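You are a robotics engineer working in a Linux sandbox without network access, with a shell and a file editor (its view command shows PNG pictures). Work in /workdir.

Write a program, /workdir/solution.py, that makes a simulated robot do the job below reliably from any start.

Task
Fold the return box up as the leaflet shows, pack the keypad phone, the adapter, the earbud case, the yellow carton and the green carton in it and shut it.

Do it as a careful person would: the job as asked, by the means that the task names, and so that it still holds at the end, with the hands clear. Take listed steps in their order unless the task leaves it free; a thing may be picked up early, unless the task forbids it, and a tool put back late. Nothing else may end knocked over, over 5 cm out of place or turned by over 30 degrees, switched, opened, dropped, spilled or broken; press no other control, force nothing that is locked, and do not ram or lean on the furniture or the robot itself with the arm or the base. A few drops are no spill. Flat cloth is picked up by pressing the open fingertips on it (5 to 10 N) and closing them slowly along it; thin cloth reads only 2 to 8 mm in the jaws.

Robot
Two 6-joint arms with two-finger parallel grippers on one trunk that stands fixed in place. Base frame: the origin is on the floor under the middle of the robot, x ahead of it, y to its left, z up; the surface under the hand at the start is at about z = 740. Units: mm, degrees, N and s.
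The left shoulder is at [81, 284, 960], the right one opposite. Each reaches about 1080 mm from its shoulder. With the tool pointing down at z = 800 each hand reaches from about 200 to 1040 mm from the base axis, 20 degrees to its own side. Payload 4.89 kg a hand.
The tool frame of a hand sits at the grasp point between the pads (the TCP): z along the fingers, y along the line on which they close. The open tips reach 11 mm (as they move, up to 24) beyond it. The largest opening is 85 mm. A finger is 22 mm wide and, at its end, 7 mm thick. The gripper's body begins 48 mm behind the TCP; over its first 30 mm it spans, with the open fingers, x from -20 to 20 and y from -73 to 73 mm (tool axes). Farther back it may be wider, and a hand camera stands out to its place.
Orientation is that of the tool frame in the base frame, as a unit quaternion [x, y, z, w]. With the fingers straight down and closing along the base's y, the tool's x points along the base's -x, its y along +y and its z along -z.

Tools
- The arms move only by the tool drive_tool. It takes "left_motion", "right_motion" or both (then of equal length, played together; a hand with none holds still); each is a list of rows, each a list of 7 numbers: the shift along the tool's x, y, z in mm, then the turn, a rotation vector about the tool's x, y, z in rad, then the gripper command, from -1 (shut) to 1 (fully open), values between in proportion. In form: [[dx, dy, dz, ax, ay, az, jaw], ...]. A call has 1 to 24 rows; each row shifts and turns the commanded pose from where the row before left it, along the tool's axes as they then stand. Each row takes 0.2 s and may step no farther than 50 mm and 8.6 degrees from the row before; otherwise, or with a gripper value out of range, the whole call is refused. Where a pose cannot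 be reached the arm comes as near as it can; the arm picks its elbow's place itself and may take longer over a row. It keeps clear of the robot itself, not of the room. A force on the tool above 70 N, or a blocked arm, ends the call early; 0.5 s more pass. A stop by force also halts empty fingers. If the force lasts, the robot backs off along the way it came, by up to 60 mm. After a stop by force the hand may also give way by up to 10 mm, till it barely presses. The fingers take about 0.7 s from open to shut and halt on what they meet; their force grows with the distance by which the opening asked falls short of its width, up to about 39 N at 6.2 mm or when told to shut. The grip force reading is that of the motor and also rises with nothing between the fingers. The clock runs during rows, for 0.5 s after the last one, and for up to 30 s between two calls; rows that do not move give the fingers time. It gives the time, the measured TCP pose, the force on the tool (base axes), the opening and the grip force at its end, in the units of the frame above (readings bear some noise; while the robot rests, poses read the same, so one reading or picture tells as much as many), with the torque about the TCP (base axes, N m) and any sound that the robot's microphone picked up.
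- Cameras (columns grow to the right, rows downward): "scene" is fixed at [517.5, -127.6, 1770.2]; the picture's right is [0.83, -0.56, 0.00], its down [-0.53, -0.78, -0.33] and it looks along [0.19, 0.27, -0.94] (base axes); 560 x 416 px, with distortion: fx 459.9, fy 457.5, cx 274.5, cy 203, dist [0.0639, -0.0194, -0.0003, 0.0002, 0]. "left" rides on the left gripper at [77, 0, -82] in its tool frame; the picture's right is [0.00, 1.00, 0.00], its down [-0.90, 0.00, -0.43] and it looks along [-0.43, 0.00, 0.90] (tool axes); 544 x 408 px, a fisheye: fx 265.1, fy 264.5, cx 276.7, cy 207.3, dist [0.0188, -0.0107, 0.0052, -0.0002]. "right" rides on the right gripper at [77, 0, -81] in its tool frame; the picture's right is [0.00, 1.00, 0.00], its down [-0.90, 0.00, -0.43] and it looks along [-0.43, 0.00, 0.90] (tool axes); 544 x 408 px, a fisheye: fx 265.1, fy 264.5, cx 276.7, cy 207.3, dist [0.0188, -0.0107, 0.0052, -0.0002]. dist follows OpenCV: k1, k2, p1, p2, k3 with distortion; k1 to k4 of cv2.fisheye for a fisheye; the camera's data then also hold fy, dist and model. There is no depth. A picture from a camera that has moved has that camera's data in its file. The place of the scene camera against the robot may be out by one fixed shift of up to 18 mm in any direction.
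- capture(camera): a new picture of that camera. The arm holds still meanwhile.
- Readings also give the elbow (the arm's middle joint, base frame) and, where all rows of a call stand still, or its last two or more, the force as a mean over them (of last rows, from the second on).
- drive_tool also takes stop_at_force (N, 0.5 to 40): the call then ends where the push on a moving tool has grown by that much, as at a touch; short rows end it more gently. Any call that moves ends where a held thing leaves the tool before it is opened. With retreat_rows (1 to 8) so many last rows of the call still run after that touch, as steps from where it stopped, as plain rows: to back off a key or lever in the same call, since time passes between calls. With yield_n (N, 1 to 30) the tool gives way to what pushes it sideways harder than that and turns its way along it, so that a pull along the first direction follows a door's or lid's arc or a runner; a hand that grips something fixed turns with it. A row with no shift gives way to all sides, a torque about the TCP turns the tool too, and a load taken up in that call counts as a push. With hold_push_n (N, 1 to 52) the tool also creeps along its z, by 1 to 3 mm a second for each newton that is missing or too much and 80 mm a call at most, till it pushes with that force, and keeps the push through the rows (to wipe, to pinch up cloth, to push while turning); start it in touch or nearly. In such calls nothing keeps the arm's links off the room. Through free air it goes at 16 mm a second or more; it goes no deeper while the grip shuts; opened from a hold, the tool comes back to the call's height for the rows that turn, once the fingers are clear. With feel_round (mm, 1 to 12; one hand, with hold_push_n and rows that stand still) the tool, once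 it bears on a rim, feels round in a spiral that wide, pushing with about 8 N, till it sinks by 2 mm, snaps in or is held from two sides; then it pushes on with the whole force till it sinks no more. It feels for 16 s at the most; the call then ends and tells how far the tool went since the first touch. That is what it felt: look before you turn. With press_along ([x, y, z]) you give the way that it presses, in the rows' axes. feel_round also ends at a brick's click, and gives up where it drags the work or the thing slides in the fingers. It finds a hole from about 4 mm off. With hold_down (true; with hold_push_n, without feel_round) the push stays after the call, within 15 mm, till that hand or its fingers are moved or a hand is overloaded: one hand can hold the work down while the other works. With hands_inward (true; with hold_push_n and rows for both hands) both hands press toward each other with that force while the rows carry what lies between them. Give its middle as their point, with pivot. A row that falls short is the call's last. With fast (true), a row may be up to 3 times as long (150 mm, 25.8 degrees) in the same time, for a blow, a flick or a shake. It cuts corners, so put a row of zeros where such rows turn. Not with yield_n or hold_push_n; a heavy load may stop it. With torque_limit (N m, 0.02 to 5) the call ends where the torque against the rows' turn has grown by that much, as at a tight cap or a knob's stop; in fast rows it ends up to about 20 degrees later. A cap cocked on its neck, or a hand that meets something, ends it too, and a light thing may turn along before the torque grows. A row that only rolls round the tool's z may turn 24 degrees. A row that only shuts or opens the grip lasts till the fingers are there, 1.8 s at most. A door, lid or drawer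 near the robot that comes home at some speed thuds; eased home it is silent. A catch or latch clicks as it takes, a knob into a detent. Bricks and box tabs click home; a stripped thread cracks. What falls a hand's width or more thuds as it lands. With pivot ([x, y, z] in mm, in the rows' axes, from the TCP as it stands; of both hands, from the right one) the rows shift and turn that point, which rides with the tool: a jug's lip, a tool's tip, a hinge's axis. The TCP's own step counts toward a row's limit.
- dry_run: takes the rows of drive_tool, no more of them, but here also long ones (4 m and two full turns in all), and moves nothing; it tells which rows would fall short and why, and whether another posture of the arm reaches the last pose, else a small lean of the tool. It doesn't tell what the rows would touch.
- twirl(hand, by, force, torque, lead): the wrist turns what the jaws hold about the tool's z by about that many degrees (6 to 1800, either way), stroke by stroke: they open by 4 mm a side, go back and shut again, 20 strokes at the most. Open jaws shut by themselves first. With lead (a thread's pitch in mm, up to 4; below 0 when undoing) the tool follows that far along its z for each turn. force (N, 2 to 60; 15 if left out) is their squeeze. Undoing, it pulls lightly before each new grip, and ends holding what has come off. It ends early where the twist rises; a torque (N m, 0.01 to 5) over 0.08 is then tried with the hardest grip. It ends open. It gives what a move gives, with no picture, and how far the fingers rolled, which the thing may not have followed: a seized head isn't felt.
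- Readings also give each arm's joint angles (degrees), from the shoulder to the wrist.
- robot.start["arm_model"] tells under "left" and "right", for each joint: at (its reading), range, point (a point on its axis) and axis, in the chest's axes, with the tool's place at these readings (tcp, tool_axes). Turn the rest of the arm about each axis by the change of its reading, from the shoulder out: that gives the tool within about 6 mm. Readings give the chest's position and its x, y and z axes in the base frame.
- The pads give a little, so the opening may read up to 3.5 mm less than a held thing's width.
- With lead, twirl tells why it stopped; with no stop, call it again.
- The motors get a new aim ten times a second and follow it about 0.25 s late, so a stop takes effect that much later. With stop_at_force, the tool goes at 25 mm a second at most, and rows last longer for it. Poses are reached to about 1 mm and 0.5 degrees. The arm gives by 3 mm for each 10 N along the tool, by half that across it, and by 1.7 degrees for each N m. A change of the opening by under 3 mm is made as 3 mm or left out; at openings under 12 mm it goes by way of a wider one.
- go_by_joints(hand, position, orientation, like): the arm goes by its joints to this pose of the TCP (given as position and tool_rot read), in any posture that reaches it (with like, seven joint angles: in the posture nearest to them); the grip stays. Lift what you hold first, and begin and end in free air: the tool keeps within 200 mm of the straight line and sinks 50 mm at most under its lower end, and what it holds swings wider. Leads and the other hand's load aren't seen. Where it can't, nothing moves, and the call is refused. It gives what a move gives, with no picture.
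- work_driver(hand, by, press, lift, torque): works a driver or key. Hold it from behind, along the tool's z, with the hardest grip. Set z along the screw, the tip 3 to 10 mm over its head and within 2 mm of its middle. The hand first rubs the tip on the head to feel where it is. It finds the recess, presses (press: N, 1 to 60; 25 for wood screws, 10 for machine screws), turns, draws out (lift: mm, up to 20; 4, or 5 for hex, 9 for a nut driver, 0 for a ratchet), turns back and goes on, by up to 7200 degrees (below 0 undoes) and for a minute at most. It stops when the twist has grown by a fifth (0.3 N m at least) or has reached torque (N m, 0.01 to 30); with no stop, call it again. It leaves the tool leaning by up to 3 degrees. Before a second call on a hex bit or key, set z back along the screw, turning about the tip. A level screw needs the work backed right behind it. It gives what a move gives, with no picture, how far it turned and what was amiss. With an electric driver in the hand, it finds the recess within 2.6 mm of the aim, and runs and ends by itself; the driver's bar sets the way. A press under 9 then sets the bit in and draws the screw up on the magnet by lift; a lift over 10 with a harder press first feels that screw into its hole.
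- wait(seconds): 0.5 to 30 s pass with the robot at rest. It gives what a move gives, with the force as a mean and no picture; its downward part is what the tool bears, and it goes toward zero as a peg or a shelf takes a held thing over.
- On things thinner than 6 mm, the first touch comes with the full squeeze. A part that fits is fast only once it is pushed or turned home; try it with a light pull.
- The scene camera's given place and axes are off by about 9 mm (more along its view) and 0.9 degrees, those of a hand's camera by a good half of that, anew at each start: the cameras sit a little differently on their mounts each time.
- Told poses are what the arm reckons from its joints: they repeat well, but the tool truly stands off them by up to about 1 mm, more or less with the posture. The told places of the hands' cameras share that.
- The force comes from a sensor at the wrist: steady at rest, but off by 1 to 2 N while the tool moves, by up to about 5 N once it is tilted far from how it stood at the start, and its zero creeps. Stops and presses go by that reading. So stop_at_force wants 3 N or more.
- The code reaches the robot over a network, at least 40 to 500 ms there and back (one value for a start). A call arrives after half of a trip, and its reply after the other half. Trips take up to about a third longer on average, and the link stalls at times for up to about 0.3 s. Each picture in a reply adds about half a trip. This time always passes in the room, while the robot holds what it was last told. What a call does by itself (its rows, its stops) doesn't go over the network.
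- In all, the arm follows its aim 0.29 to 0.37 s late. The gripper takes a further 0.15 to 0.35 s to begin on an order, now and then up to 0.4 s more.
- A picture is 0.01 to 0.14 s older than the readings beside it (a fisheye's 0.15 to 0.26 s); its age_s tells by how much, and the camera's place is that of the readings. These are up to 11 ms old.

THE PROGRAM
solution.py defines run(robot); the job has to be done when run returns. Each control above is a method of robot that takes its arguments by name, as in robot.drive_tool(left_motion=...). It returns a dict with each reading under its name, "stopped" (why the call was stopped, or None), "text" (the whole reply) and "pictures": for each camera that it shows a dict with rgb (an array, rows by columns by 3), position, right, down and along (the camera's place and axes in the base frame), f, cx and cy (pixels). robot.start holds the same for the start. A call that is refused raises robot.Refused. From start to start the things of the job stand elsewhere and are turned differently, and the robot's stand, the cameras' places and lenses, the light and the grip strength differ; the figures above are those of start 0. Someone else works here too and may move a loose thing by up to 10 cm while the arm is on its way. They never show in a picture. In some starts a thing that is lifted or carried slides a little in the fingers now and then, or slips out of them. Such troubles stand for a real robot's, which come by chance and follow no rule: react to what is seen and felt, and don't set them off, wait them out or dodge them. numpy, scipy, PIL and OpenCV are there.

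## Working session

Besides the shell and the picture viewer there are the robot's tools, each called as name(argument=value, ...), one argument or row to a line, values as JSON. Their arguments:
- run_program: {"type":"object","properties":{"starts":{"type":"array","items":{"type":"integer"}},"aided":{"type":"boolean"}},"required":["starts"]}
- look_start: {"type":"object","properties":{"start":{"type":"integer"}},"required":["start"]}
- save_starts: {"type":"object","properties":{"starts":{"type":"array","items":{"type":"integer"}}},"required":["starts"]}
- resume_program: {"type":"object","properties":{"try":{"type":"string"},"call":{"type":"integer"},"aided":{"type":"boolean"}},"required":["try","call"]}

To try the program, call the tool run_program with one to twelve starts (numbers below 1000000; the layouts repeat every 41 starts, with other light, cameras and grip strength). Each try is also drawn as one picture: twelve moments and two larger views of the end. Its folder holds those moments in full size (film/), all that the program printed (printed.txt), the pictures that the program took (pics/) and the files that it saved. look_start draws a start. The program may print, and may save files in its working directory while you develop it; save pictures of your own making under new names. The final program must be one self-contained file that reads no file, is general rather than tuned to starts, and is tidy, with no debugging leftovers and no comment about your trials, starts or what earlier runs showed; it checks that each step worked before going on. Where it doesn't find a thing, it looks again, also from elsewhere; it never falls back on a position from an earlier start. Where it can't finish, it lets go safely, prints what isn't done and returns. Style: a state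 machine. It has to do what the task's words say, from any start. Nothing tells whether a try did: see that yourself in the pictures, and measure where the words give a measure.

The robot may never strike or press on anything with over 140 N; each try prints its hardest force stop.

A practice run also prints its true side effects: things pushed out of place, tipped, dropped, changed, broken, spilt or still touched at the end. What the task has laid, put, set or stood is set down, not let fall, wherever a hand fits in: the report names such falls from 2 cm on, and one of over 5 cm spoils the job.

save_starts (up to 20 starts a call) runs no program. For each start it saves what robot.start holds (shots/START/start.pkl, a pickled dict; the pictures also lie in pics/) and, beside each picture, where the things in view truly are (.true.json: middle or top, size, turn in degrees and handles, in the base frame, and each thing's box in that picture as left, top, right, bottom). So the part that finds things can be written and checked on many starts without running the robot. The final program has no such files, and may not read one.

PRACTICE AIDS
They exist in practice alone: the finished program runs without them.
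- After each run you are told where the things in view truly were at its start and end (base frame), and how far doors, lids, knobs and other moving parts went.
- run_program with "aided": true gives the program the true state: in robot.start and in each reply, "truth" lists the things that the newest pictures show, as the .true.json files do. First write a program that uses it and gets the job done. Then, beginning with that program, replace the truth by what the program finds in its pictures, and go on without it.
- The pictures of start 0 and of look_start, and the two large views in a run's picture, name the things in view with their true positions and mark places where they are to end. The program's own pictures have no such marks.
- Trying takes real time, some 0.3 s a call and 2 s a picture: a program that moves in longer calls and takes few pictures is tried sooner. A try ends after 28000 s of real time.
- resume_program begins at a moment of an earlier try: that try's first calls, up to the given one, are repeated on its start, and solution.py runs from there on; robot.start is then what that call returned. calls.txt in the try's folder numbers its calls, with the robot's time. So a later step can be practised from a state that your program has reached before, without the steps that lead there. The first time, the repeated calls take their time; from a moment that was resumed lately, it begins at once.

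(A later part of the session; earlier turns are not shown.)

```bash
cd /workdir; cat > tab.py <<'E'
import json,glob,os
for s in sorted(int(x) for x in os.listdir('shots')):
    T={}
    for c in ['scene','left','right']:
        for t in json.load(open(f'shots/{s}/pics/000_{c}.true.json'))['things']: T[t['name']]=t
    b=T.get('return box')
    line=f"{s:3d} box {b['centre'][:2]} {b['size']} y{b['yaw']:.0f} in {T['return box inside']['size'] if 'return box inside' in T else None}"
    for n in ['keypad phone','adapter','earbud case','yellow carton','green carton']:
        t=T.get(n)
        line+=f" | {n[:3]} "+(f"{t['centre'][0]:.0f},{t['centre'][1]:.0f} {[int(v) for v in t['size']]} {t['yaw']:.0f}" if t else 'None')
    print(line)
    names=set(T)
    globals().setdefault('al',set()).update(names)
print(al)
E
python3 tab.py
```

```text
  0 box [745.0, 21.0] [243.0, 121.0, 3.0] y-62 in [216.0, 84.0] | key 725,-237 [44, 98, 17] -172 | ada 917,323 [36, 44, 18] 62 | ear 616,369 [48, 42, 18] 32 | yel 919,-208 [38, 72, 18] -59 | gre 785,379 [38, 56, 17] 162
  1 box [659.0, 43.0] [243.0, 121.0, 3.0] y-107 in [216.0, 84.0] | key 522,-156 [44, 98, 17] -74 | ada 542,260 [36, 44, 18] -68 | ear 837,329 [48, 42, 18] 68 | yel 620,-266 [38, 72, 18] 130 | gre 734,341 [38, 56, 17] -135
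  2 box [736.0, -80.0] [243.0, 121.0, 3.0] y-20 in [216.0, 84.0] | key 739,-345 [44, 98, 17] 64 | ada 868,232 [36, 44, 18] -111 | ear 793,313 [48, 42, 18] -61 | yel 628,-329 [38, 72, 18] 40 | gre 598,134 [38, 56, 17] 171
  3 box [774.0, -126.0] [243.0, 121.0, 3.0] y-104 in [216.0, 84.0] | key 771,-413 [44, 98, 17] -79 | ada 882,188 [36, 44, 18] -85 | ear 889,78 [48, 42, 18] -6 | yel 830,-327 [38, 72, 18] 122 | gre 675,118 [38, 56, 17] 93
  4 box [764.0, -95.0] [243.0, 121.0, 3.0] y-85 in [216.0, 84.0] | key 660,-375 [44, 98, 17] 151 | ada 695,120 [36, 44, 18] 75 | ear 812,150 [48, 42, 18] -17 | yel 755,-335 [38, 72, 18] -6 | gre 632,240 [38, 56, 17] 63
  5 box [723.0, -88.0] [243.0, 121.0, 3.0] y73 in [216.0, 84.0] | key 717,-400 [44, 98, 17] 104 | ada 849,154 [36, 44, 18] -2 | ear 697,159 [48, 42, 18] -93 | yel 919,-292 [38, 72, 18] 19 | gre 721,300 [38, 56, 17] -57
  6 box [783.0, 149.0] [243.0, 121.0, 3.0] y-84 in [216.0, 84.0] | key 746,-213 [44, 98, 17] -74 | ada 735,386 [36, 44, 18] -86 | ear 773,451 [48, 42, 18] 12 | yel 865,-69 [38, 72, 18] 96 | gre 970,429 [38, 56, 17] 98
  7 box [773.0, -42.0] [243.0, 121.0, 3.0] y-74 in [216.0, 84.0] | key 733,-299 [44, 98, 17] 73 | ada 961,221 [36, 44, 18] 138 | ear 799,191 [48, 42, 18] -176 | yel 884,-337 [38, 72, 18] 141 | gre 689,193 [38, 56, 17] 3
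  8 box [705.0, -15.0] [243.0, 121.0, 3.0] y-71 in [216.0, 84.0] | key 683,-309 [44, 98, 17] -44 | ada 909,221 [36, 44, 18] -46 | ear 617,336 [48, 42, 18] 88 | yel 860,-316 [38, 72, 18] 160 | gre 616,202 [38, 56, 17] 29
  9 box [671.0, -67.0] [243.0, 121.0, 3.0] y-99 in [216.0, 84.0] | key 684,-403 [44, 98, 17] 79 | ada 820,164 [36, 44, 18] -14 | ear 723,275 [48, 42, 18] 167 | yel 864,-295 [38, 72, 18] 124 | gre 671,192 [38, 56, 17] 178
 10 box [720.0, -64.0] [243.0, 121.0, 3.0] y-86 in [216.0, 84.0] | key 848,-267 [44, 98, 17] -93 | ada 609,235 [36, 44, 18] -12 | ear 844,224 [48, 42, 18] 100 | yel 755,-379 [38, 72, 18] -81 | gre 739,164 [38, 56, 17] 172
 11 box [683.0, -86.0] [243.0, 121.0, 3.0] y-65 in [216.0, 84.0] | key 636,-387 [44, 98, 17] 126 | ada 661,255 [36, 44, 18] -20 | ear 800,185 [48, 42, 18] 140 | yel 813,-301 [38, 72, 18] 47 | gre 573,218 [38, 56, 17] -151
 12 box [696.0, 146.0] [243.0, 121.0, 3.0] y154 in [216.0, 84.0] | key 694,-218 [44, 98, 17] -92 | ada 789,344 [36, 44, 18] -168 | ear 854,448 [48, 42, 18] 166 | yel 800,-149 [38, 72, 18] -127 | gre 676,423 [38, 56, 17] -140
 13 box [639.0, -25.0] [243.0, 121.0, 3.0] y120 in [216.0, 84.0] | key 560,-276 [44, 98, 17] -67 | ada 798,176 [36, 44, 18] -131 | ear 716,250 [48, 42, 18] 1 | yel 726,-275 [38, 72, 18] -172 | gre 549,192 [38, 56, 17] 76
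 14 box [745.0, -4.0] [243.0, 121.0, 3.0] y-98 in [216.0, 84.0] | key 723,-313 [44, 98, 17] 39 | ada 896,256 [36, 44, 18] -175 | ear 735,213 [48, 42, 18] -113 | yel 895,-261 [38, 72, 18] -76 | gre 769,293 [38, 56, 17] 9
 15 box [696.0, 56.0] [243.0, 121.0, 3.0] y-74 in [216.0, 84.0] | key 668,-305 [44, 98, 17] -121 | ada 904,285 [36, 44, 18] -103 | ear 670,286 [48, 42, 18] -166 | yel 777,-214 [38, 72, 18] 95 | gre 558,266 [38, 56, 17] -27
 16 box [647.0, 49.0] [243.0, 121.0, 3.0] y-108 in [216.0, 84.0] | key 649,-337 [44, 98, 17] -35 | ada 600,339 [36, 44, 18] 30 | ear 756,258 [48, 42, 18] 74 | yel 771,-311 [38, 72, 18] 175 | gre 884,242 [38, 56, 17] -168
 17 box [794.0, -7.0] [243.0, 121.0, 3.0] y-102 in [216.0, 84.0] | key 748,-390 [44, 98, 17] -46 | ada 747,331 [36, 44, 18] 13 | ear 940,326 [48, 42, 18] -56 | yel 944,-270 [38, 72, 18] 98 | gre 951,241 [38, 56, 17] 127
 18 box [673.0, -69.0] [243.0, 121.0, 3.0] y-88 in [216.0, 84.0] | key 614,-418 [44, 98, 17] -58 | ada 773,284 [36, 44, 18] -43 | ear 602,280 [48, 42, 18] 141 | yel 870,-286 [38, 72, 18] 102 | gre 762,149 [38, 56, 17] -16
 19 box [783.0, -90.0] [243.0, 121.0, 3.0] y-88 in [216.0, 84.0] | key 716,-331 [44, 98, 17] -85 | ada 1046,118 [36, 44, 18] -92 | ear 854,160 [48, 42, 18] -159 | yel 843,-455 [38, 72, 18] -117 | gre 683,147 [38, 56, 17] -122
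 20 box [781.0, 6.0] [243.0, 121.0, 3.0] y-101 in [216.0, 84.0] | key 895,-391 [44, 98, 17] 143 | ada 836,337 [36, 44, 18] 28 | ear 683,224 [48, 42, 18] -31 | yel 797,-224 [38, 72, 18] -100 | gre 805,241 [38, 56, 17] 74
 21 box [745.0, 44.0] [243.0, 121.0, 3.0] y-89 in [216.0, 84.0] | key 623,-291 [44, 98, 17] 102 | ada 846,409 [36, 44, 18] 136 | ear 931,258 [48, 42, 18] -31 | yel 855,-261 [38, 72, 18] -113 | gre 836,336 [38, 56, 17] 110
 22 box [745.0, 30.0] [243.0, 121.0, 3.0] y-95 in [216.0, 84.0] | key 725,-177 [44, 98, 17] -107 | ada 986,198 [36, 44, 18] -57 | ear 654,332 [48, 42, 18] -2 | yel 874,-213 [38, 72, 18] 141 | gre 896,379 [38, 56, 17] -178
 23 box [821.0, 37.0] [243.0, 121.0, 3.0] y106 in [216.0, 84.0] | key 808,-225 [44, 98, 17] -76 | ada 930,263 [36, 44, 18] 68 | ear 899,343 [48, 42, 18] 87 | yel 1048,-183 [38, 72, 18] 115 | gre 764,257 [38, 56, 17] 155
 24 box [735.0, -86.0] [243.0, 121.0, 3.0] y-92 in [216.0, 84.0] | key 679,-348 [44, 98, 17] -15 | ada 861,275 [36, 44, 18] 108 | ear 818,170 [48, 42, 18] 11 | yel 923,-312 [38, 72, 18] 141 | gre 740,172 [38, 56, 17] 116
 25 box [699.0, -106.0] [243.0, 121.0, 3.0] y-89 in [216.0, 84.0] | key 655,-340 [44, 98, 17] 11 | ada 683,204 [36, 44, 18] -124 | ear 803,105 [48, 42, 18] -95 | yel 751,-357 [38, 72, 18] -42 | gre 583,124 [38, 56, 17] 105
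 26 box [670.0, -79.0] [243.0, 121.0, 3.0] y-100 in [216.0, 84.0] | key 761,-450 [44, 98, 17] 73 | ada 764,141 [36, 44, 18] 142 | ear 726,282 [48, 42, 18] 93 | yel 747,-310 [38, 72, 18] -114 | gre 672,162 [38, 56, 17] 14
 27 box [715.0, 14.0] [243.0, 121.0, 3.0] y-102 in [216.0, 84.0] | key 783,-318 [44, 98, 17] -174 | ada 763,258 [36, 44, 18] -26 | ear 848,231 [48, 42, 18] 57 | yel 613,-241 [38, 72, 18] -76 | gre 658,243 [38, 56, 17] -123
 28 box [778.0, -39.0] [243.0, 121.0, 3.0] y-69 in [216.0, 84.0] | key 702,-238 [44, 98, 17] 84 | ada 680,351 [36, 44, 18] 10 | ear 799,277 [48, 42, 18] 180 | yel 949,-215 [38, 72, 18] 66 | gre 670,199 [38, 56, 17] 42
 29 box [745.0, -2.0] [243.0, 121.0, 3.0] y-76 in [216.0, 84.0] | key 701,-256 [44, 98, 17] -75 | ada 810,357 [36, 44, 18] -115 | ear 684,352 [48, 42, 18] 144 | yel 826,-258 [38, 72, 18] 150 | gre 764,253 [38, 56, 17] -171
 30 box [620.0, -64.0] [243.0, 121.0, 3.0] y-104 in [216.0, 84.0] | key 695,-329 [44, 98, 17] -70 | ada 687,151 [36, 44, 18] -57 | ear 677,225 [48, 42, 18] -26 | yel 631,-439 [38, 72, 18] 86 | gre 799,112 [38, 56, 17] -153
 31 box [691.0, -33.0] [243.0, 121.0, 3.0] y-124 in [216.0, 84.0] | key 597,-419 [44, 98, 17] -166 | ada 672,264 [36, 44, 18] -150 | ear 600,210 [48, 42, 18] 93 | yel 878,-357 [38, 72, 18] -120 | gre 818,251 [38, 56, 17] -37
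 32 box [775.0, -87.0] [243.0, 121.0, 3.0] y-87 in [216.0, 84.0] | key 681,-302 [44, 98, 17] 166 | ada 834,284 [36, 44, 18] 14 | ear 773,188 [48, 42, 18] -149 | yel 988,-294 [38, 72, 18] 43 | gre 999,141 [38, 56, 17] 115
 33 box [685.0, -81.0] [243.0, 121.0, 3.0] y-86 in [216.0, 84.0] | key 921,-329 [44, 98, 17] -31 | ada 651,170 [36, 44, 18] -18 | ear 825,241 [48, 42, 18] 134 | yel 736,-453 [38, 72, 18] -21 | gre 564,123 [38, 56, 17] -155
 34 box [667.0, 36.0] [243.0, 121.0, 3.0] y-86 in [216.0, 84.0] | key 707,-299 [44, 98, 17] 10 | ada 627,268 [36, 44, 18] 88 | ear 672,398 [48, 42, 18] -33 | yel 739,-195 [38, 72, 18] -111 | gre 576,391 [38, 56, 17] 38
 35 box [663.0, 103.0] [243.0, 121.0, 3.0] y-76 in [216.0, 84.0] | key 635,-146 [44, 98, 17] 155 | ada 676,460 [36, 44, 18] -62 | ear 575,442 [48, 42, 18] 100 | yel 761,-184 [38, 72, 18] -147 | gre 841,393 [38, 56, 17] 130
 36 box [612.0, -6.0] [243.0, 121.0, 3.0] y-104 in [216.0, 84.0] | key 741,-369 [44, 98, 17] -168 | ada 715,203 [36, 44, 18] 155 | ear 660,283 [48, 42, 18] -35 | yel 573,-272 [38, 72, 18] 64 | gre 843,310 [38, 56, 17] 125
 37 box [619.0, -16.0] [243.0, 121.0, 3.0] y-82 in [216.0, 84.0] | key 669,-247 [44, 98, 17] -68 | ada 668,267 [36, 44, 18] -11 | ear 811,307 [48, 42, 18] 78 | yel 802,-221 [38, 72, 18] 118 | gre 549,191 [38, 56, 17] 15
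 38 box [650.0, -139.0] [243.0, 121.0, 3.0] y-74 in [216.0, 84.0] | key 651,-415 [44, 98, 17] -82 | ada 555,224 [36, 44, 18] 52 | ear 657,227 [48, 42, 18] -74 | yel 834,-313 [38, 72, 18] -49 | gre 855,168 [38, 56, 17] 153
 39 box [777.0, 63.0] [243.0, 121.0, 3.0] y-75 in [216.0, 84.0] | key 707,-143 [44, 98, 17] -141 | ada 758,480 [36, 44, 18] 71 | ear 764,336 [48, 42, 18] 82 | yel 895,-228 [38, 72, 18] 43 | gre 862,363 [38, 56, 17] -114
 40 box [757.0, -116.0] [243.0, 121.0, 3.0] y-74 in [216.0, 84.0] | key 808,-441 [44, 98, 17] 104 | ada 958,135 [36, 44, 18] 130 | ear 866,135 [48, 42, 18] -50 | yel 914,-326 [38, 72, 18] -10 | gre 713,146 [38, 56, 17] -163
 41 box [745.0, 21.0] [243.0, 121.0, 3.0] y-62 in [216.0, 84.0] | key 725,-237 [44, 98, 17] -172 | ada 917,323 [36, 44, 18] 62 | ear 616,369 [48, 42, 18] 32 | yel 919,-208 [38, 72, 18] -59 | gre 785,379 [38, 56, 17] 162
 42 box [659.0, 43.0] [243.0, 121.0, 3.0] y-107 in [216.0, 84.0] | key 522,-156 [44, 98, 17] -74 | ada 542,260 [36, 44, 18] -68 | ear 837,329 [48, 42, 18] 68 | yel 620,-266 [38, 72, 18] 130 | gre 734,341 [38, 56, 17] -135
 43 box [736.0, -80.0] [243.0, 121.0, 3.0] y-20 in [216.0, 84.0] | key 739,-345 [44, 98, 17] 64 | ada 868,233 [36, 44, 18] -111 | ear 793,313 [48, 42, 18] -61 | yel 628,-328 [38, 72, 18] 40 | gre 598,134 [38, 56, 17] 171
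 46 box [723.0, -88.0] [243.0, 121.0, 3.0] y73 in [216.0, 84.0] | key 717,-400 [44, 98, 17] 104 | ada 849,154 [36, 44, 18] -2 | ear 697,159 [48, 42, 18] -93 | yel 919,-292 [38, 72, 18] 19 | gre 721,300 [38, 56, 17] -57
 82 box [745.0, 21.0] [243.0, 121.0, 3.0] y-62 in [216.0, 84.0] | key 725,-237 [44, 98, 17] -172 | ada 917,323 [36, 44, 18] 62 | ear 616,369 [48, 42, 18] 32 | yel 919,-208 [38, 72, 18] -59 | gre 785,379 [38, 56, 17] 162
 83 box [659.0, 43.0] [243.0, 121.0, 3.0] y-107 in [216.0, 84.0] | key 522,-156 [44, 98, 17] -74 | ada 542,260 [36, 44, 18] -68 | ear 837,329 [48, 42, 18] 68 | yel 620,-266 [38, 72, 18] 130 | gre 734,341 [38, 56, 17] -135
{'return box right back ear', 'return box left lid wing', 'return box lid flap', 'return box inner wall', 'return box back wall', 'return box front wall', 'return box wall top', 'adapter', 'return box inside', 'return box lid', 'green carton', 'earbud case', 'return box left side', 'return box left back ear', 'return box left front ear', 'keypad phone', 'return box right side', 'return box right front ear', 'return box', 'yellow carton', 'return box right lid wing'}
```

```bash
cd /workdir; cat > geo.py <<'E'
import json,glob,os,numpy as np,collections
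acc=collections.defaultdict(list)
for s in sorted(int(x) for x in os.listdir('shots')):
    T={}
    for c in ['scene','left','right']:
        for t in json.load(open(f'shots/{s}/pics/000_{c}.true.json'))['things']: T[t['name']]=t
    b=T['return box']; a=np.radians(b['yaw']); R=np.array([[np.cos(a),-np.sin(a),0],[np.sin(a),np.cos(a),0],[0,0,1]])
    c=np.array(b['centre']); c[2]=740
    for n,t in T.items():
        if n.startswith('return box ') :
            for k in ['centre','pivot','top']:
                if k in t: acc[n,k].append(R.T@(np.array(t[k])-c))
            if 'handles' in t: acc[n,'handle'].append(R.T@(np.array(t['handles'][0])-c))
            if 'axis' in t: acc[n,'axis'].append(R.T@np.array(t['axis']))
            if 'shut_open' in t: acc[n,'so'].append(t['shut_open']+[t['now']])
    if s in (0,1):
        for c in ['scene','left','right']:
            d=json.load(open(f'shots/{s}/pics/000_{c}.true.json')); print({k:v for k,v in d.items() if k!='things'})
for k in sorted(acc): print(k,np.round(np.mean(acc[k],0),1),np.round(np.std(acc[k],0),1),len(acc[k]))
E
python3 geo.py
```

```text
{'time_s': 0.0}
{'time_s': 0.0}
{'time_s': 0.0}
{'time_s': 0.0}
{'time_s': 0.0}
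{'time_s': 0.0}
('return box back wall', 'axis') [1. 0. 0.] [0. 0. 0.] 12
('return box back wall', 'centre') [-0.1 81.3  1. ] [0.7 0.2 0. ] 12
('return box back wall', 'pivot') [-0.2 60.6  1. ] [0.5 0.3 0. ] 12
('return box back wall', 'so') [90.  0.  0.] [0. 0. 0.] 12
('return box front wall', 'axis') [-1. -0.  0.] [0. 0. 0.] 44
('return box front wall', 'centre') [ -0.  -81.3   1. ] [0.5 0.3 0. ] 44
('return box front wall', 'pivot') [ -0.1 -60.6   1. ] [0.5 0.4 0. ] 44
('return box front wall', 'so') [90.  0.  0.] [0. 0. 0.] 44
('return box inner wall', 'axis') [-1. -0.  0.] [0. 0. 0.] 37
('return box inner wall', 'centre') [  -0.  -128.5    1. ] [0.6 0.4 0. ] 37
('return box inner wall', 'handle') [   0.  -140.8    1. ] [0.7 0.4 0. ] 37
('return box inner wall', 'pivot') [   0.  -108.4    1. ] [0.7 0.4 0. ] 37
('return box inner wall', 'so') [90.  0.  0.] [0. 0. 0.] 37
('return box inside', 'top') [-0.1  1.7  3. ] [0.4 0.5 0. ] 47
('return box left back ear', 'axis') [1. 0. 0.] [0. 0. 0.] 35
('return box left back ear', 'centre') [-142.    80.4    1. ] [0.5 0.8 0. ] 35
('return box left back ear', 'handle') [-133.6   97.5    1. ] [0.7 0.8 0. ] 35
('return box left back ear', 'pivot') [-142.8   57.     1. ] [0.5 0.8 0. ] 35
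('return box left back ear', 'so') [90.  0.  0.] [0. 0. 0.] 35
('return box left front ear', 'axis') [-1. -0.  0.] [0. 0. 0.] 42
('return box left front ear', 'centre') [-141.9  -83.     1. ] [0.5 0.7 0. ] 42
('return box left front ear', 'handle') [-133.5 -102.6    1. ] [0.6 0.8 0. ] 42
('return box left front ear', 'pivot') [-142.8  -57.3    1. ] [0.5 0.8 0. ] 42
('return box left front ear', 'so') [90.  0.  0.] [0. 0. 0.] 42
('return box left lid wing', 'axis') [-0.  1.  0.] [0. 0. 0.] 14
('return box left lid wing', 'centre') [-132.2  159.6    1. ] [0.7 0.8 0. ] 14
('return box left lid wing', 'handle') [-142.2  168.6    1. ] [1. 1. 0.] 14
('return box left lid wing', 'pivot') [-117.3  157.3    1. ] [0.9 0.6 0. ] 14
('return box left lid wing', 'so') [90.  0.  0.] [0. 0. 0.] 14
('return box left side', 'axis') [-0.  1.  0.] [0. 0. 0.] 43
('return box left side', 'centre') [-142.2   -0.2    1. ] [0.3 0.8 0. ] 43
('return box left side', 'pivot') [-1.216e+02 -1.000e-01  1.000e+00] [0.4 0.7 0. ] 43
('return box left side', 'so') [90.  0.  0.] [0. 0. 0.] 43
('return box lid', 'axis') [ 1. -0.  0.] [0. 0. 0.] 5
('return box lid', 'centre') [  0.3 157.2   1. ] [1.  0.2 0. ] 5
('return box lid', 'pivot') [  0.  101.6   1. ] [0.9 0.3 0. ] 5
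('return box lid', 'so') [90.  0.  0.] [0. 0. 0.] 5
('return box lid flap', 'axis') [1. 0. 0.] [0. 0. 0.] 4
('return box lid flap', 'centre') [-2.000e-01  2.289e+02  1.000e+00] [1.3 0.4 0. ] 4
('return box lid flap', 'handle') [ -0.6 237.6   1. ] [1.  0.2 0. ] 4
('return box lid flap', 'pivot') [ -0.4 212.6   1. ] [0.8 0.2 0. ] 4
('return box lid flap', 'so') [90.  0.  0.] [0. 0. 0.] 4
('return box right back ear', 'axis') [1. 0. 0.] [0. 0. 0.] 36
('return box right back ear', 'centre') [141.7  80.6   1. ] [0.5 0.7 0. ] 36
('return box right back ear', 'handle') [137.6  97.7   1. ] [0.5 0.6 0. ] 36
('return box right back ear', 'pivot') [142.6  57.4   1. ] [0.5 0.7 0. ] 36
('return box right back ear', 'so') [90.  0.  0.] [0. 0. 0.] 36
('return box right front ear', 'axis') [-1. -0.  0.] [0. 0. 0.] 46
('return box right front ear', 'centre') [141.8 -82.7   1. ] [0.5 0.7 0. ] 46
('return box right front ear', 'handle') [ 137.8 -102.3    1. ] [0.6 0.7 0. ] 46
('return box right front ear', 'pivot') [142.8 -57.1   1. ] [0.5 0.8 0. ] 46
('return box right front ear', 'so') [90.  0.  0.] [0. 0. 0.] 46
('return box right lid wing', 'axis') [ 0. -1.  0.] [0. 0. 0.] 16
('return box right lid wing', 'centre') [131.9 159.8   1. ] [0.8 0.7 0. ] 16
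('return box right lid wing', 'handle') [141.8 168.9   1. ] [0.8 0.8 0. ] 16
('return box right lid wing', 'pivot') [116.9 157.3   1. ] [0.9 0.5 0. ] 16
('return box right lid wing', 'so') [90.  0.  0.] [0. 0. 0.] 16
('return box right side', 'axis') [ 0. -1.  0.] [0. 0. 0.] 43
('return box right side', 'centre') [142.1   0.    1. ] [0.4 0.8 0. ] 43
('return box right side', 'pivot') [121.5   0.    1. ] [0.4 0.6 0. ] 43
('return box right side', 'so') [90.  0.  0.] [0. 0. 0.] 43
('return box wall top', 'axis') [-1. -0.  0.] [0. 0. 0.] 41
('return box wall top', 'centre') [ 1.000e-01 -1.052e+02  1.000e+00] [0.6 0.3 0. ] 41
('return box wall top', 'pivot') [ 1.000e-01 -1.017e+02  1.000e+00] [0.7 0.5 0. ] 41
('return box wall top', 'so') [90.  0.  0.] [0. 0. 0.] 41
```

View /workdir/runs/002_start1/pics/000_scene.png

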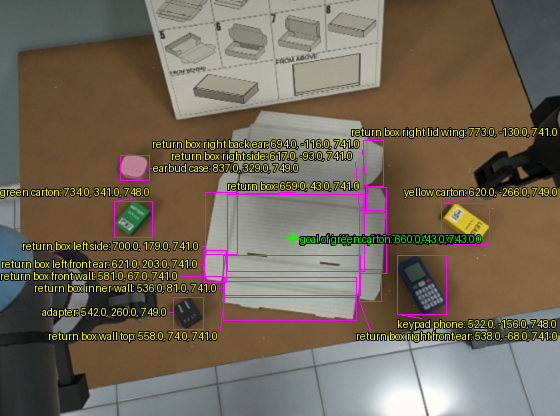

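```bash
cd /workdir; cat > solution.py <<'E'
import numpy as np, time
from scipy.spatial.transform import Rotation as Rot
def run(robot):
    s=robot.start
    print(s.keys())
    print([m for m in dir(robot) if not m.startswith('_')])
    print(s.get('truth'))
    pose={h:(np.array(s[h+'_position']),Rot.from_quat(s[h+'_tool_rot'])) for h in ('left','right')}
    def go(h,p,R,jaw=1):
        p0,R0=pose[h]; p=np.array(p,float)
        rv=(R0.inv()*R).as_rotvec()
        n=int(max(1,np.ceil(np.linalg.norm(p-p0)/45),np.ceil(np.degrees(np.linalg.norm(rv))/8)))
        rows=[]
        for i in range(n):
            Ri=R0*Rot.from_rotvec(rv*i/n)
            rows.append(list(Ri.inv().apply((p-p0)/n))+list(rv/n)+[jaw])
        r=robot.drive_tool(**{h+'_motion':rows})
        pose[h]=(p,R)
        print(r['text'], list(r.keys()), list(r.get('pictures',{})))
        return r
    D=Rot.from_quat([0,1,0,0])
    def tilt(a): return Rot.from_euler('y',-a,degrees=True)*D
    go('left',[600,420,1050],D)
    go('right',[700,20,900],D)
    r=robot.capture(camera='right'); print(r['text'],r.keys())
    go('right',[820,20,900],D)
    robot.capture(camera='right')
    go('right',[880,0,950],tilt(30))
    robot.capture(camera='right')
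    go('right',[960,0,960],tilt(30))
    robot.capture(camera='right')
    go('right',[960,-90,960],tilt(30))
    robot.capture(camera='right')
    go('right',[960,90,960],tilt(30))
    robot.capture(camera='right')
    robot.capture(camera='scene')
E
```

```text
(no output)
```

run_program(
  starts=[21],
  aided=true,
)

```text
start 21: the program ran to its end; ended at 15 s after 14 calls; force stops 0; side effects: none; picture: runs/005_start21/film.png
truly, at the start (base frame, mm): return box middle [745.0, 44.0, 741.0], turned -89.0 degrees; keypad phone middle [623.0, -291.0, 748.0], turned 102.0 degrees; return box inside top [747.0, 44.0, 743.0], turned -89.0 degrees; adapter middle [846.0, 409.0, 749.0], turned 136.0 degrees; earbud case middle [931.0, 258.0, 749.0], turned -31.0 degrees; yellow carton middle [855.0, -261.0, 749.0], turned -113.0 degrees; green carton middle [836.0, 336.0, 748.0], turned 110.0 degrees; return box right front ear middle [666.0, -99.0, 741.0], turned to 0.0 degrees (shut 90.0, open 0.0); return box right side middle [748.0, -98.0, 741.0], turned to 0.0 degrees (shut 90.0, open 0.0); return box right back ear middle [829.0, -96.0, 741.0], turned to 0.0 degrees (shut 90.0, open 0.0); return box inner wall middle [617.0, 42.0, 741.0], turned to -0.0 degrees (shut 90.0, open 0.0); return box wall top middle [640.0, 42.0, 741.0], turned to -0.0 degrees (shut 90.0, open 0.0); return box front wall middle [664.0, 43.0, 741.0], turned to -0.0 degrees (shut 90.0, open 0.0)
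truly, at the end (base frame, mm): return box middle [745.0, 44.0, 741.0], turned -89.0 degrees; keypad phone middle [623.0, -291.0, 748.0], turned 102.0 degrees; return box inside top [747.0, 44.0, 743.0], turned -89.0 degrees; adapter middle [846.0, 409.0, 749.0], turned 136.0 degrees; earbud case middle [931.0, 258.0, 749.0], turned -31.0 degrees; yellow carton middle [855.0, -261.0, 749.0], turned -113.0 degrees; green carton middle [836.0, 336.0, 748.0], turned 110.0 degrees; return box lid flap middle [974.0, 49.0, 741.0], turned to 0.0 degrees (shut 90.0, open 0.0); return box leaflet middle [1132.0, -12.0, 873.0], turned -89.0 degrees; return box lid middle [902.0, 48.0, 741.0], turned to -0.0 degrees (shut 90.0, open 0.0); return box right lid wing middle [908.0, -84.0, 741.0], turned to 0.0 degrees (shut 90.0, open 0.0); return box back wall middle [827.0, 46.0, 741.0], turned to -0.0 degrees (shut 90.0, open 0.0); return box left lid wing middle [902.0, 180.0, 741.0], turned to 0.0 degrees (shut 90.0, open 0.0); return box right back ear middle [829.0, -96.0, 741.0], turned to 0.0 degrees (shut 90.0, open 0.0); return box left back ear middle [823.0, 188.0, 741.0], turned to 0.0 degrees (shut 90.0, open 0.0); return box right side middle [748.0, -98.0, 741.0], turned to 0.0 degrees (shut 90.0, open 0.0)
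truly, parts that move: return box right front ear turns from 90 (shut) to 0 (open) degrees: 0 at the start, 0 to 0 on the way, 0 at the end; return box right side turns from 90 (shut) to 0 (open) degrees: 0 at the start, 0 to 0 on the way, 0 at the end; return box right back ear turns from 90 (shut) to 0 (open) degrees: 0 at the start, 0 to 0 on the way, 0 at the end; return box inner wall turns from 90 (shut) to 0 (open) degrees: -0 at the start, -0 to -0 on the way, -0 at the end; return box wall top turns from 90 (shut) to 0 (open) degrees: -0 at the start, -0 to -0 on the way, -0 at the end; return box front wall turns from 90 (shut) to 0 (open) degrees: -0 at the start, -0 to -0 on the way, -0 at the end; return box left front ear turns from 90 (shut) to 0 (open) degrees: 0 at the start, 0 to 0 on the way, 0 at the end; return box left side turns from 90 (shut) to 0 (open) degrees: 0 at the start, 0 to 0 on the way, 0 at the end
0.04, 0.0]
left_gripper_width: 85.2
left_grip_force: 0.2
left_joint angles: [-14.4, 5.7, 0.0, 97.8, 103.5, 90.0, -14.4]
left_elbow: [102.9, 424.1, 1383.1]
right_position: [959.8, -90.7, 960.0]
right_tool_rot: [0.0, 0.966, 0.002, 0.259]
right_wrist_force: [-0.8, 1.0, 1.0]
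right_torque: [-0.14, -0.03, -0.03]
right_gripper_width: 85.2
right_grip_force: 0.1
right_joint angles: [13.8, 58.1, 0.0, 41.3, 128.7, 96.6, 12.0]
right_elbow: [409.1, -326.9, 1184.9]
right joints allow a turn about the tool's z of: [160.0, -180.0]
chest position: [0.1, -0.3, 960.0]
chest axes: [[1.0, -0.0001, -0.0001], [0.0001, 1.0, 0.0001], [0.0001, -0.0001, 1.0]] ['stopped', 'text', 'clock', 'left_position', 'left_tool_rot', 'left_wrist_force', 'left_torque', 'left_gripper_width', 'left_grip_force', 'left_joint angles', 'left_elbow', 'right_position', 'right_tool_rot', 'right_wrist_force', 'right_torque', 'right_gripper_width', 'right_grip_force', 'right_joint angles', 'right_elbow', "right joints allow a turn about the tool's z of", 'chest position', 'chest axes', 'truth', 'pictures'] []
clock: 14.5
left_position: [600.1, 420.5, 1049.7]
left_tool_rot: [0.0, 1.0, 0.0, 0.0]
left_wrist_force: [-0.2, -0.1, -0.1]
left_torque: [0.03, -0.03, 0.0]
left_gripper_width: 85.2
left_grip_force: 0.0
left_joint angles: [-14.4, 5.7, 0.0, 97.8, 103.5, 90.0, -14.4]
left_elbow: [102.0, 424.0, 1382.8]
right_position: [957.8, 33.0, 959.4]
right_tool_rot: [-0.001, 0.966, 0.001, 0.259]
right_wrist_force: [-0.7, 0.9, 0.9]
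right_torque: [-0.13, -0.04, -0.02]
right_gripper_width: 85.2
right_grip_force: 0.1
right_joint angles: [21.6, 78.0, 0.0, 1.2, 107.5, 100.5, 18.9]
right_elbow: [444.0, -259.9, 1047.9]
right hand out of reach, approached as far as the arm can: row 3 (row 3: joint 3 at its end (1 is at the shoulder); short by 12.0 mm and 0.0 degrees)
right joints allow a turn about the tool's z of: [150.0, -190.0]
chest position: [0.1, -0.2, 960.0]
chest axes: [[1.0, 0.0001, 0.0], [-0.0001, 1.0, 0.0001], [0.0, -0.0001, 1.0]] ['stopped', 'text', 'clock', 'left_position', 'left_tool_rot', 'left_wrist_force', 'left_torque', 'left_gripper_width', 'left_grip_force', 'left_joint angles', 'left_elbow', 'right_position', 'right_tool_rot', 'right_wrist_force', 'right_torque', 'right_gripper_width', 'right_grip_force', 'right_joint angles', 'right_elbow', 'right hand out of reach, approached as far as the arm can', "right joints allow a turn about the tool's z of", 'chest position', 'chest axes', 'truth', 'pictures'] []
```

```bash
cd /workdir; ls -R runs/005_start21; head -c 5000 runs/005_start21/printed.txt; cat runs/005_start21/calls.txt
```

```text
runs/005_start21:
calls.txt
film
film.png
pics
printed.txt
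solution.py

runs/005_start21/film:
00_0s.png
01_0s.png
02_5s.png
03_5s.png
04_5s.png
05_11s.png
06_11s.png
07_15s.png
08_15s.png
09_15s.png
10_15s.png
11_15s.png

runs/005_start21/pics:
000_left.json
000_left.png
000_right.json
000_right.png
000_scene.json
000_scene.png
004_right.json
004_right.png
006_right.json
006_right.png
008_right.json
008_right.png
011_right.json
011_right.png
013_right.json
013_right.png
015_right.json
015_right.png
016_scene.json
016_scene.png
dict_keys(['stopped', 'text', 'clock', 'left_position', 'left_tool_rot', 'left_wrist_force', 'left_torque', 'left_gripper_width', 'left_grip_force', 'left_joint angles', 'left_elbow', 'right_position', 'right_tool_rot', 'right_wrist_force', 'right_torque', 'right_gripper_width', 'right_grip_force', 'right_joint angles', 'right_elbow', 'chest position', 'chest axes', 'truth', 'pictures', 'arm_model'])
['Refused', 'start']
[{'name': 'return box', 'centre': [745.0, 44.0, 741.0], 'size': [243.0, 121.0, 3.0], 'yaw': -89.0, 'tilt': 0, 'foot_top_z': [740.0, 743.0]}, {'name': 'keypad phone', 'centre': [623.0, -291.0, 748.0], 'size': [44.0, 98.0, 17.0], 'yaw': 102.0, 'tilt': 0, 'foot_top_z': [740.0, 757.0]}, {'name': 'return box inside', 'top': [747.0, 44.0, 743.0], 'size': [216.0, 84.0], 'yaw': -89.0}, {'name': 'adapter', 'centre': [846.0, 409.0, 749.0], 'size': [36.0, 44.0, 18.0], 'yaw': 136.0, 'tilt': 0, 'foot_top_z': [740.0, 758.0]}, {'name': 'earbud case', 'centre': [931.0, 258.0, 749.0], 'size': [48.0, 42.0, 18.0], 'yaw': -31.0, 'tilt': 0, 'foot_top_z': [740.0, 758.0]}, {'name': 'yellow carton', 'centre': [855.0, -261.0, 749.0], 'size': [38.0, 72.0, 18.0], 'yaw': -113.0, 'tilt': 0, 'foot_top_z': [740.0, 758.0]}, {'name': 'green carton', 'centre': [836.0, 336.0, 748.0], 'size': [38.0, 56.0, 17.0], 'yaw': 110.0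, 'tilt': 0, 'foot_top_z': [740.0, 757.0]}, {'name': 'return box right front ear', 'centre': [666.0, -99.0, 741.0], 'handles': [[646.0, -96.0, 741.0]], 'moves': 'turns', 'axis': [-0.02, 1.0, 0.0], 'pivot': [691.0, -100.0, 741.0], 'now': 0.0, 'shut_open': [90.0, 0.0]}, {'name': 'return box right side', 'centre': [748.0, -98.0, 741.0], 'moves': 'turns', 'axis': [-1.0, -0.02, 0.0], 'pivot': [748.0, -77.0, 741.0], 'now': 0.0, 'shut_open': [90.0, 0.0]}, {'name': 'return box right back ear', 'centre': [829.0, -96.0, 741.0], 'handles': [[846.0, -91.0, 741.0]], 'moves': 'turns', 'axis': [0.02, -1.0, 0.0], 'pivot': [806.0, -97.0, 741.0], 'now': 0.0, 'shut_open': [90.0, 0.0]}, {'name': 'return box inner wall', 'centre': [617.0, 42.0, 741.0], 'handles': [[605.0, 41.0, 741.0]], 'moves': 'turns', 'axis': [-0.02, 1.0, 0.0], 'pivot': [637.0, 42.0, 741.0], 'now': -0.0, 'shut_open': [90.0, 0.0]}, {'name': 'return box wall top', 'centre': [640.0, 42.0, 741.0], 'moves': 'turns', 'axis': [-0.02, 1.0, 0.0], 'pivot': [644.0, 42.0, 741.0], 'now': -0.0, 'shut_open': [90.0, 0.0]}, {'name': 'return box front wall', 'centre': [664.0, 43.0, 741.0], 'moves': 'turns', 'axis': [-0.02, 1.0, 0.0], 'pivot': [685.0, 43.0, 741.0], 'now': -0.0, 'shut_open': [90.0, 0.0]}]
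clock: 2.6
left_position: [599.8, 419.7, 1049.5]
left_tool_rot: [0.0, 1.0, 0.001, -0.001]
left_wrist_force: [-0.9, 0.6, 0.0]
left_torque: [-0.07, -0.13, 0.0]
left_gripper_width: 85.2
left_grip_force: 0.0
left_joint angles: [-14.3, 5.6, 0.0, 97.8, 103.4, 90.1, -14.4]
left_elbow: [102.1, 422.9, 1382.8]
right_position: [594.9, -242.7, 1063.6]
right_tool_rot: [0.0, 1.0, 0.0, 0.0]
right_wrist_force: [0.3, 0.3, 0.0]
right_torque: [-0.05, 0.03, -0.01]
right_gripper_width: 85.2
right_grip_force: 0.1
right_joint angles: [4.6, 8.5, 0.0, 92.5, 101.0, 90.0, 4.6]
right_elbow: [122.1, -408.0, 1379.9]
left joints allow a turn about the tool's z of: [160.0, -190.0]
chest position: [0.1, -0.2, 960.0]
chest axes: [[1.0, -0.0002, 0.0], [0.0002, 1.0, 0.0], [0.0, 0.0, 1.0]] ['stopped', 'text', 'clock', 'left_position', 'left_tool_rot', 'left_wrist_force', 'left_torque', 'left_gripper_width', 'left_grip_force', 'left_joint angles', 'left_elbow', 'right_position', 'right_tool_rot', 'right_wrist_force', 'right_torque', 'right_gripper_width', 'right_grip_force', 'right_joint angles', 'right_elbow', "left joints allow a turn about the tool's z of", 'chest position', 'chest axes', 'truth', 'pictures'] []
clock: 5.1
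left_position: [600.0, 420.3, 1049.8]
left_tool_rot: [0.0, 1.0, 0.0, 0.0]
left_wrist_force: [-0.4, 0.2, -0.2]
left_torque: [-0.03, -0.05, 0.0]
left_gripper_width: 85.2
left_grip_force: 0.1
left_joint angles: [-14.4, 5.7, 0.0, 97.8, 103.5, 90.0, -14.4]
left_elbow: [101.9, 424.1, 1383.0]
right_position: [699.9, 19.9, 900.4]
right_tool_rot: [0.0, 1.0, -0.002, -0.001]
right_wrist_force: [-0.3, 0.4, -0.7]
right_torque: [-0.05, -0.05, -0.01]
right_gripper_width: 85.2
right_grip_force: 0.0
right_joint angles: [24.6, 43.8, 0.0, 64.7, 108.3, 90.1, 24.6]
right_elbow: [323.9, -290.9, 1267.1]
right joints allow a turn about the tool's z of: [150.0, -200.0]
chest position: [-0.0, -0.2, 960.0]
chest axes: [[1.0, 0.0001, 0.0001], [-0.0001, 1.0, 0.0], [-0.0001, 0.0, 1.0]] ['stopped', 'text', 'clock', 'left_position', 'left_tool_rot', 'left_wrist_force', 'left_torque', 'left_gripper_width', 'left_grip_force', 'left_joint angles', 'left_elbow', 'right_position', 'right_tool_rot', 'right_wrist_force', 'right_torque', 'right_gripper_width', 'right_grip_force', 'right_joint angles', 'right_elbow', "right joints allow a turn about the tool's z of", 'chest position', 'chest axes', 'truth', 'pictures'] []
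taken dic1 2.6 s drive_tool
2 5.1 s drive_tool
3 5.3 s capture
4 7.0 s drive_tool
5 7.2 s capture
6 9.1 s drive_tool
7 9.3 s capture
8 10.8 s drive_tool
9 11.0 s capture
10 12.5 s drive_tool
11 12.8 s capture
12 14.5 s drive_tool
13 14.8 s capture
14 15.2 s capture
```

View /workdir/runs/005_start21/film.png

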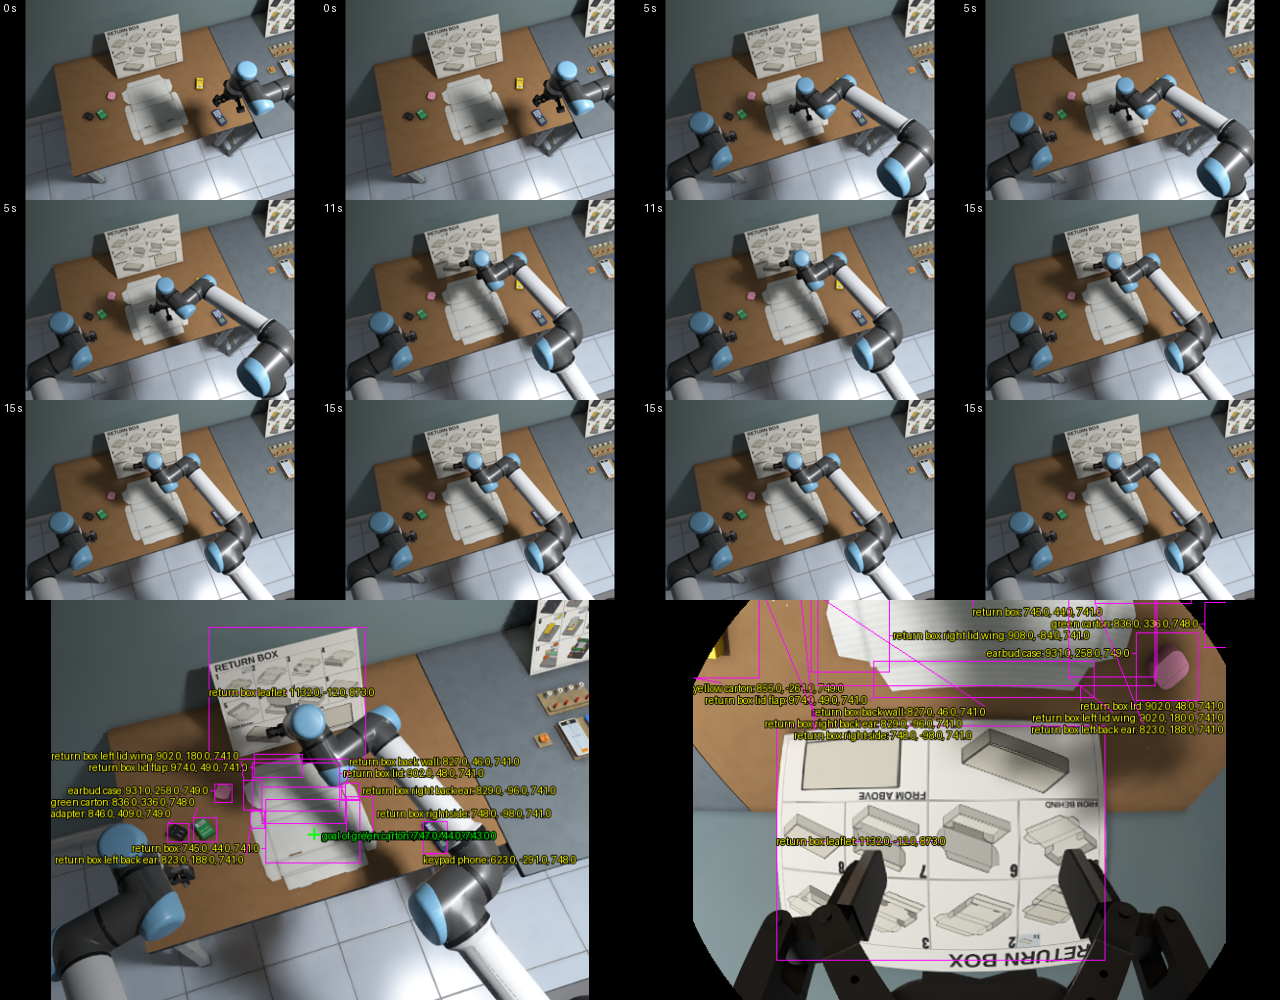

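```bash
cd /workdir; python3 -c "
import cv2,numpy as np
d='runs/005_start21/pics/'
f=lambda n:cv2.resize(cv2.rotate(cv2.imread(d+n+'_right.png'),cv2.ROTATE_180),None,fx=1.75,fy=1.75,interpolation=cv2.INTER_CUBIC)
cv2.imwrite('v/a.png',np.vstack([np.hstack([f('004'),f('006')]),np.hstack([f('011'),f('013')])]))
"
```

```text
(no output)
```

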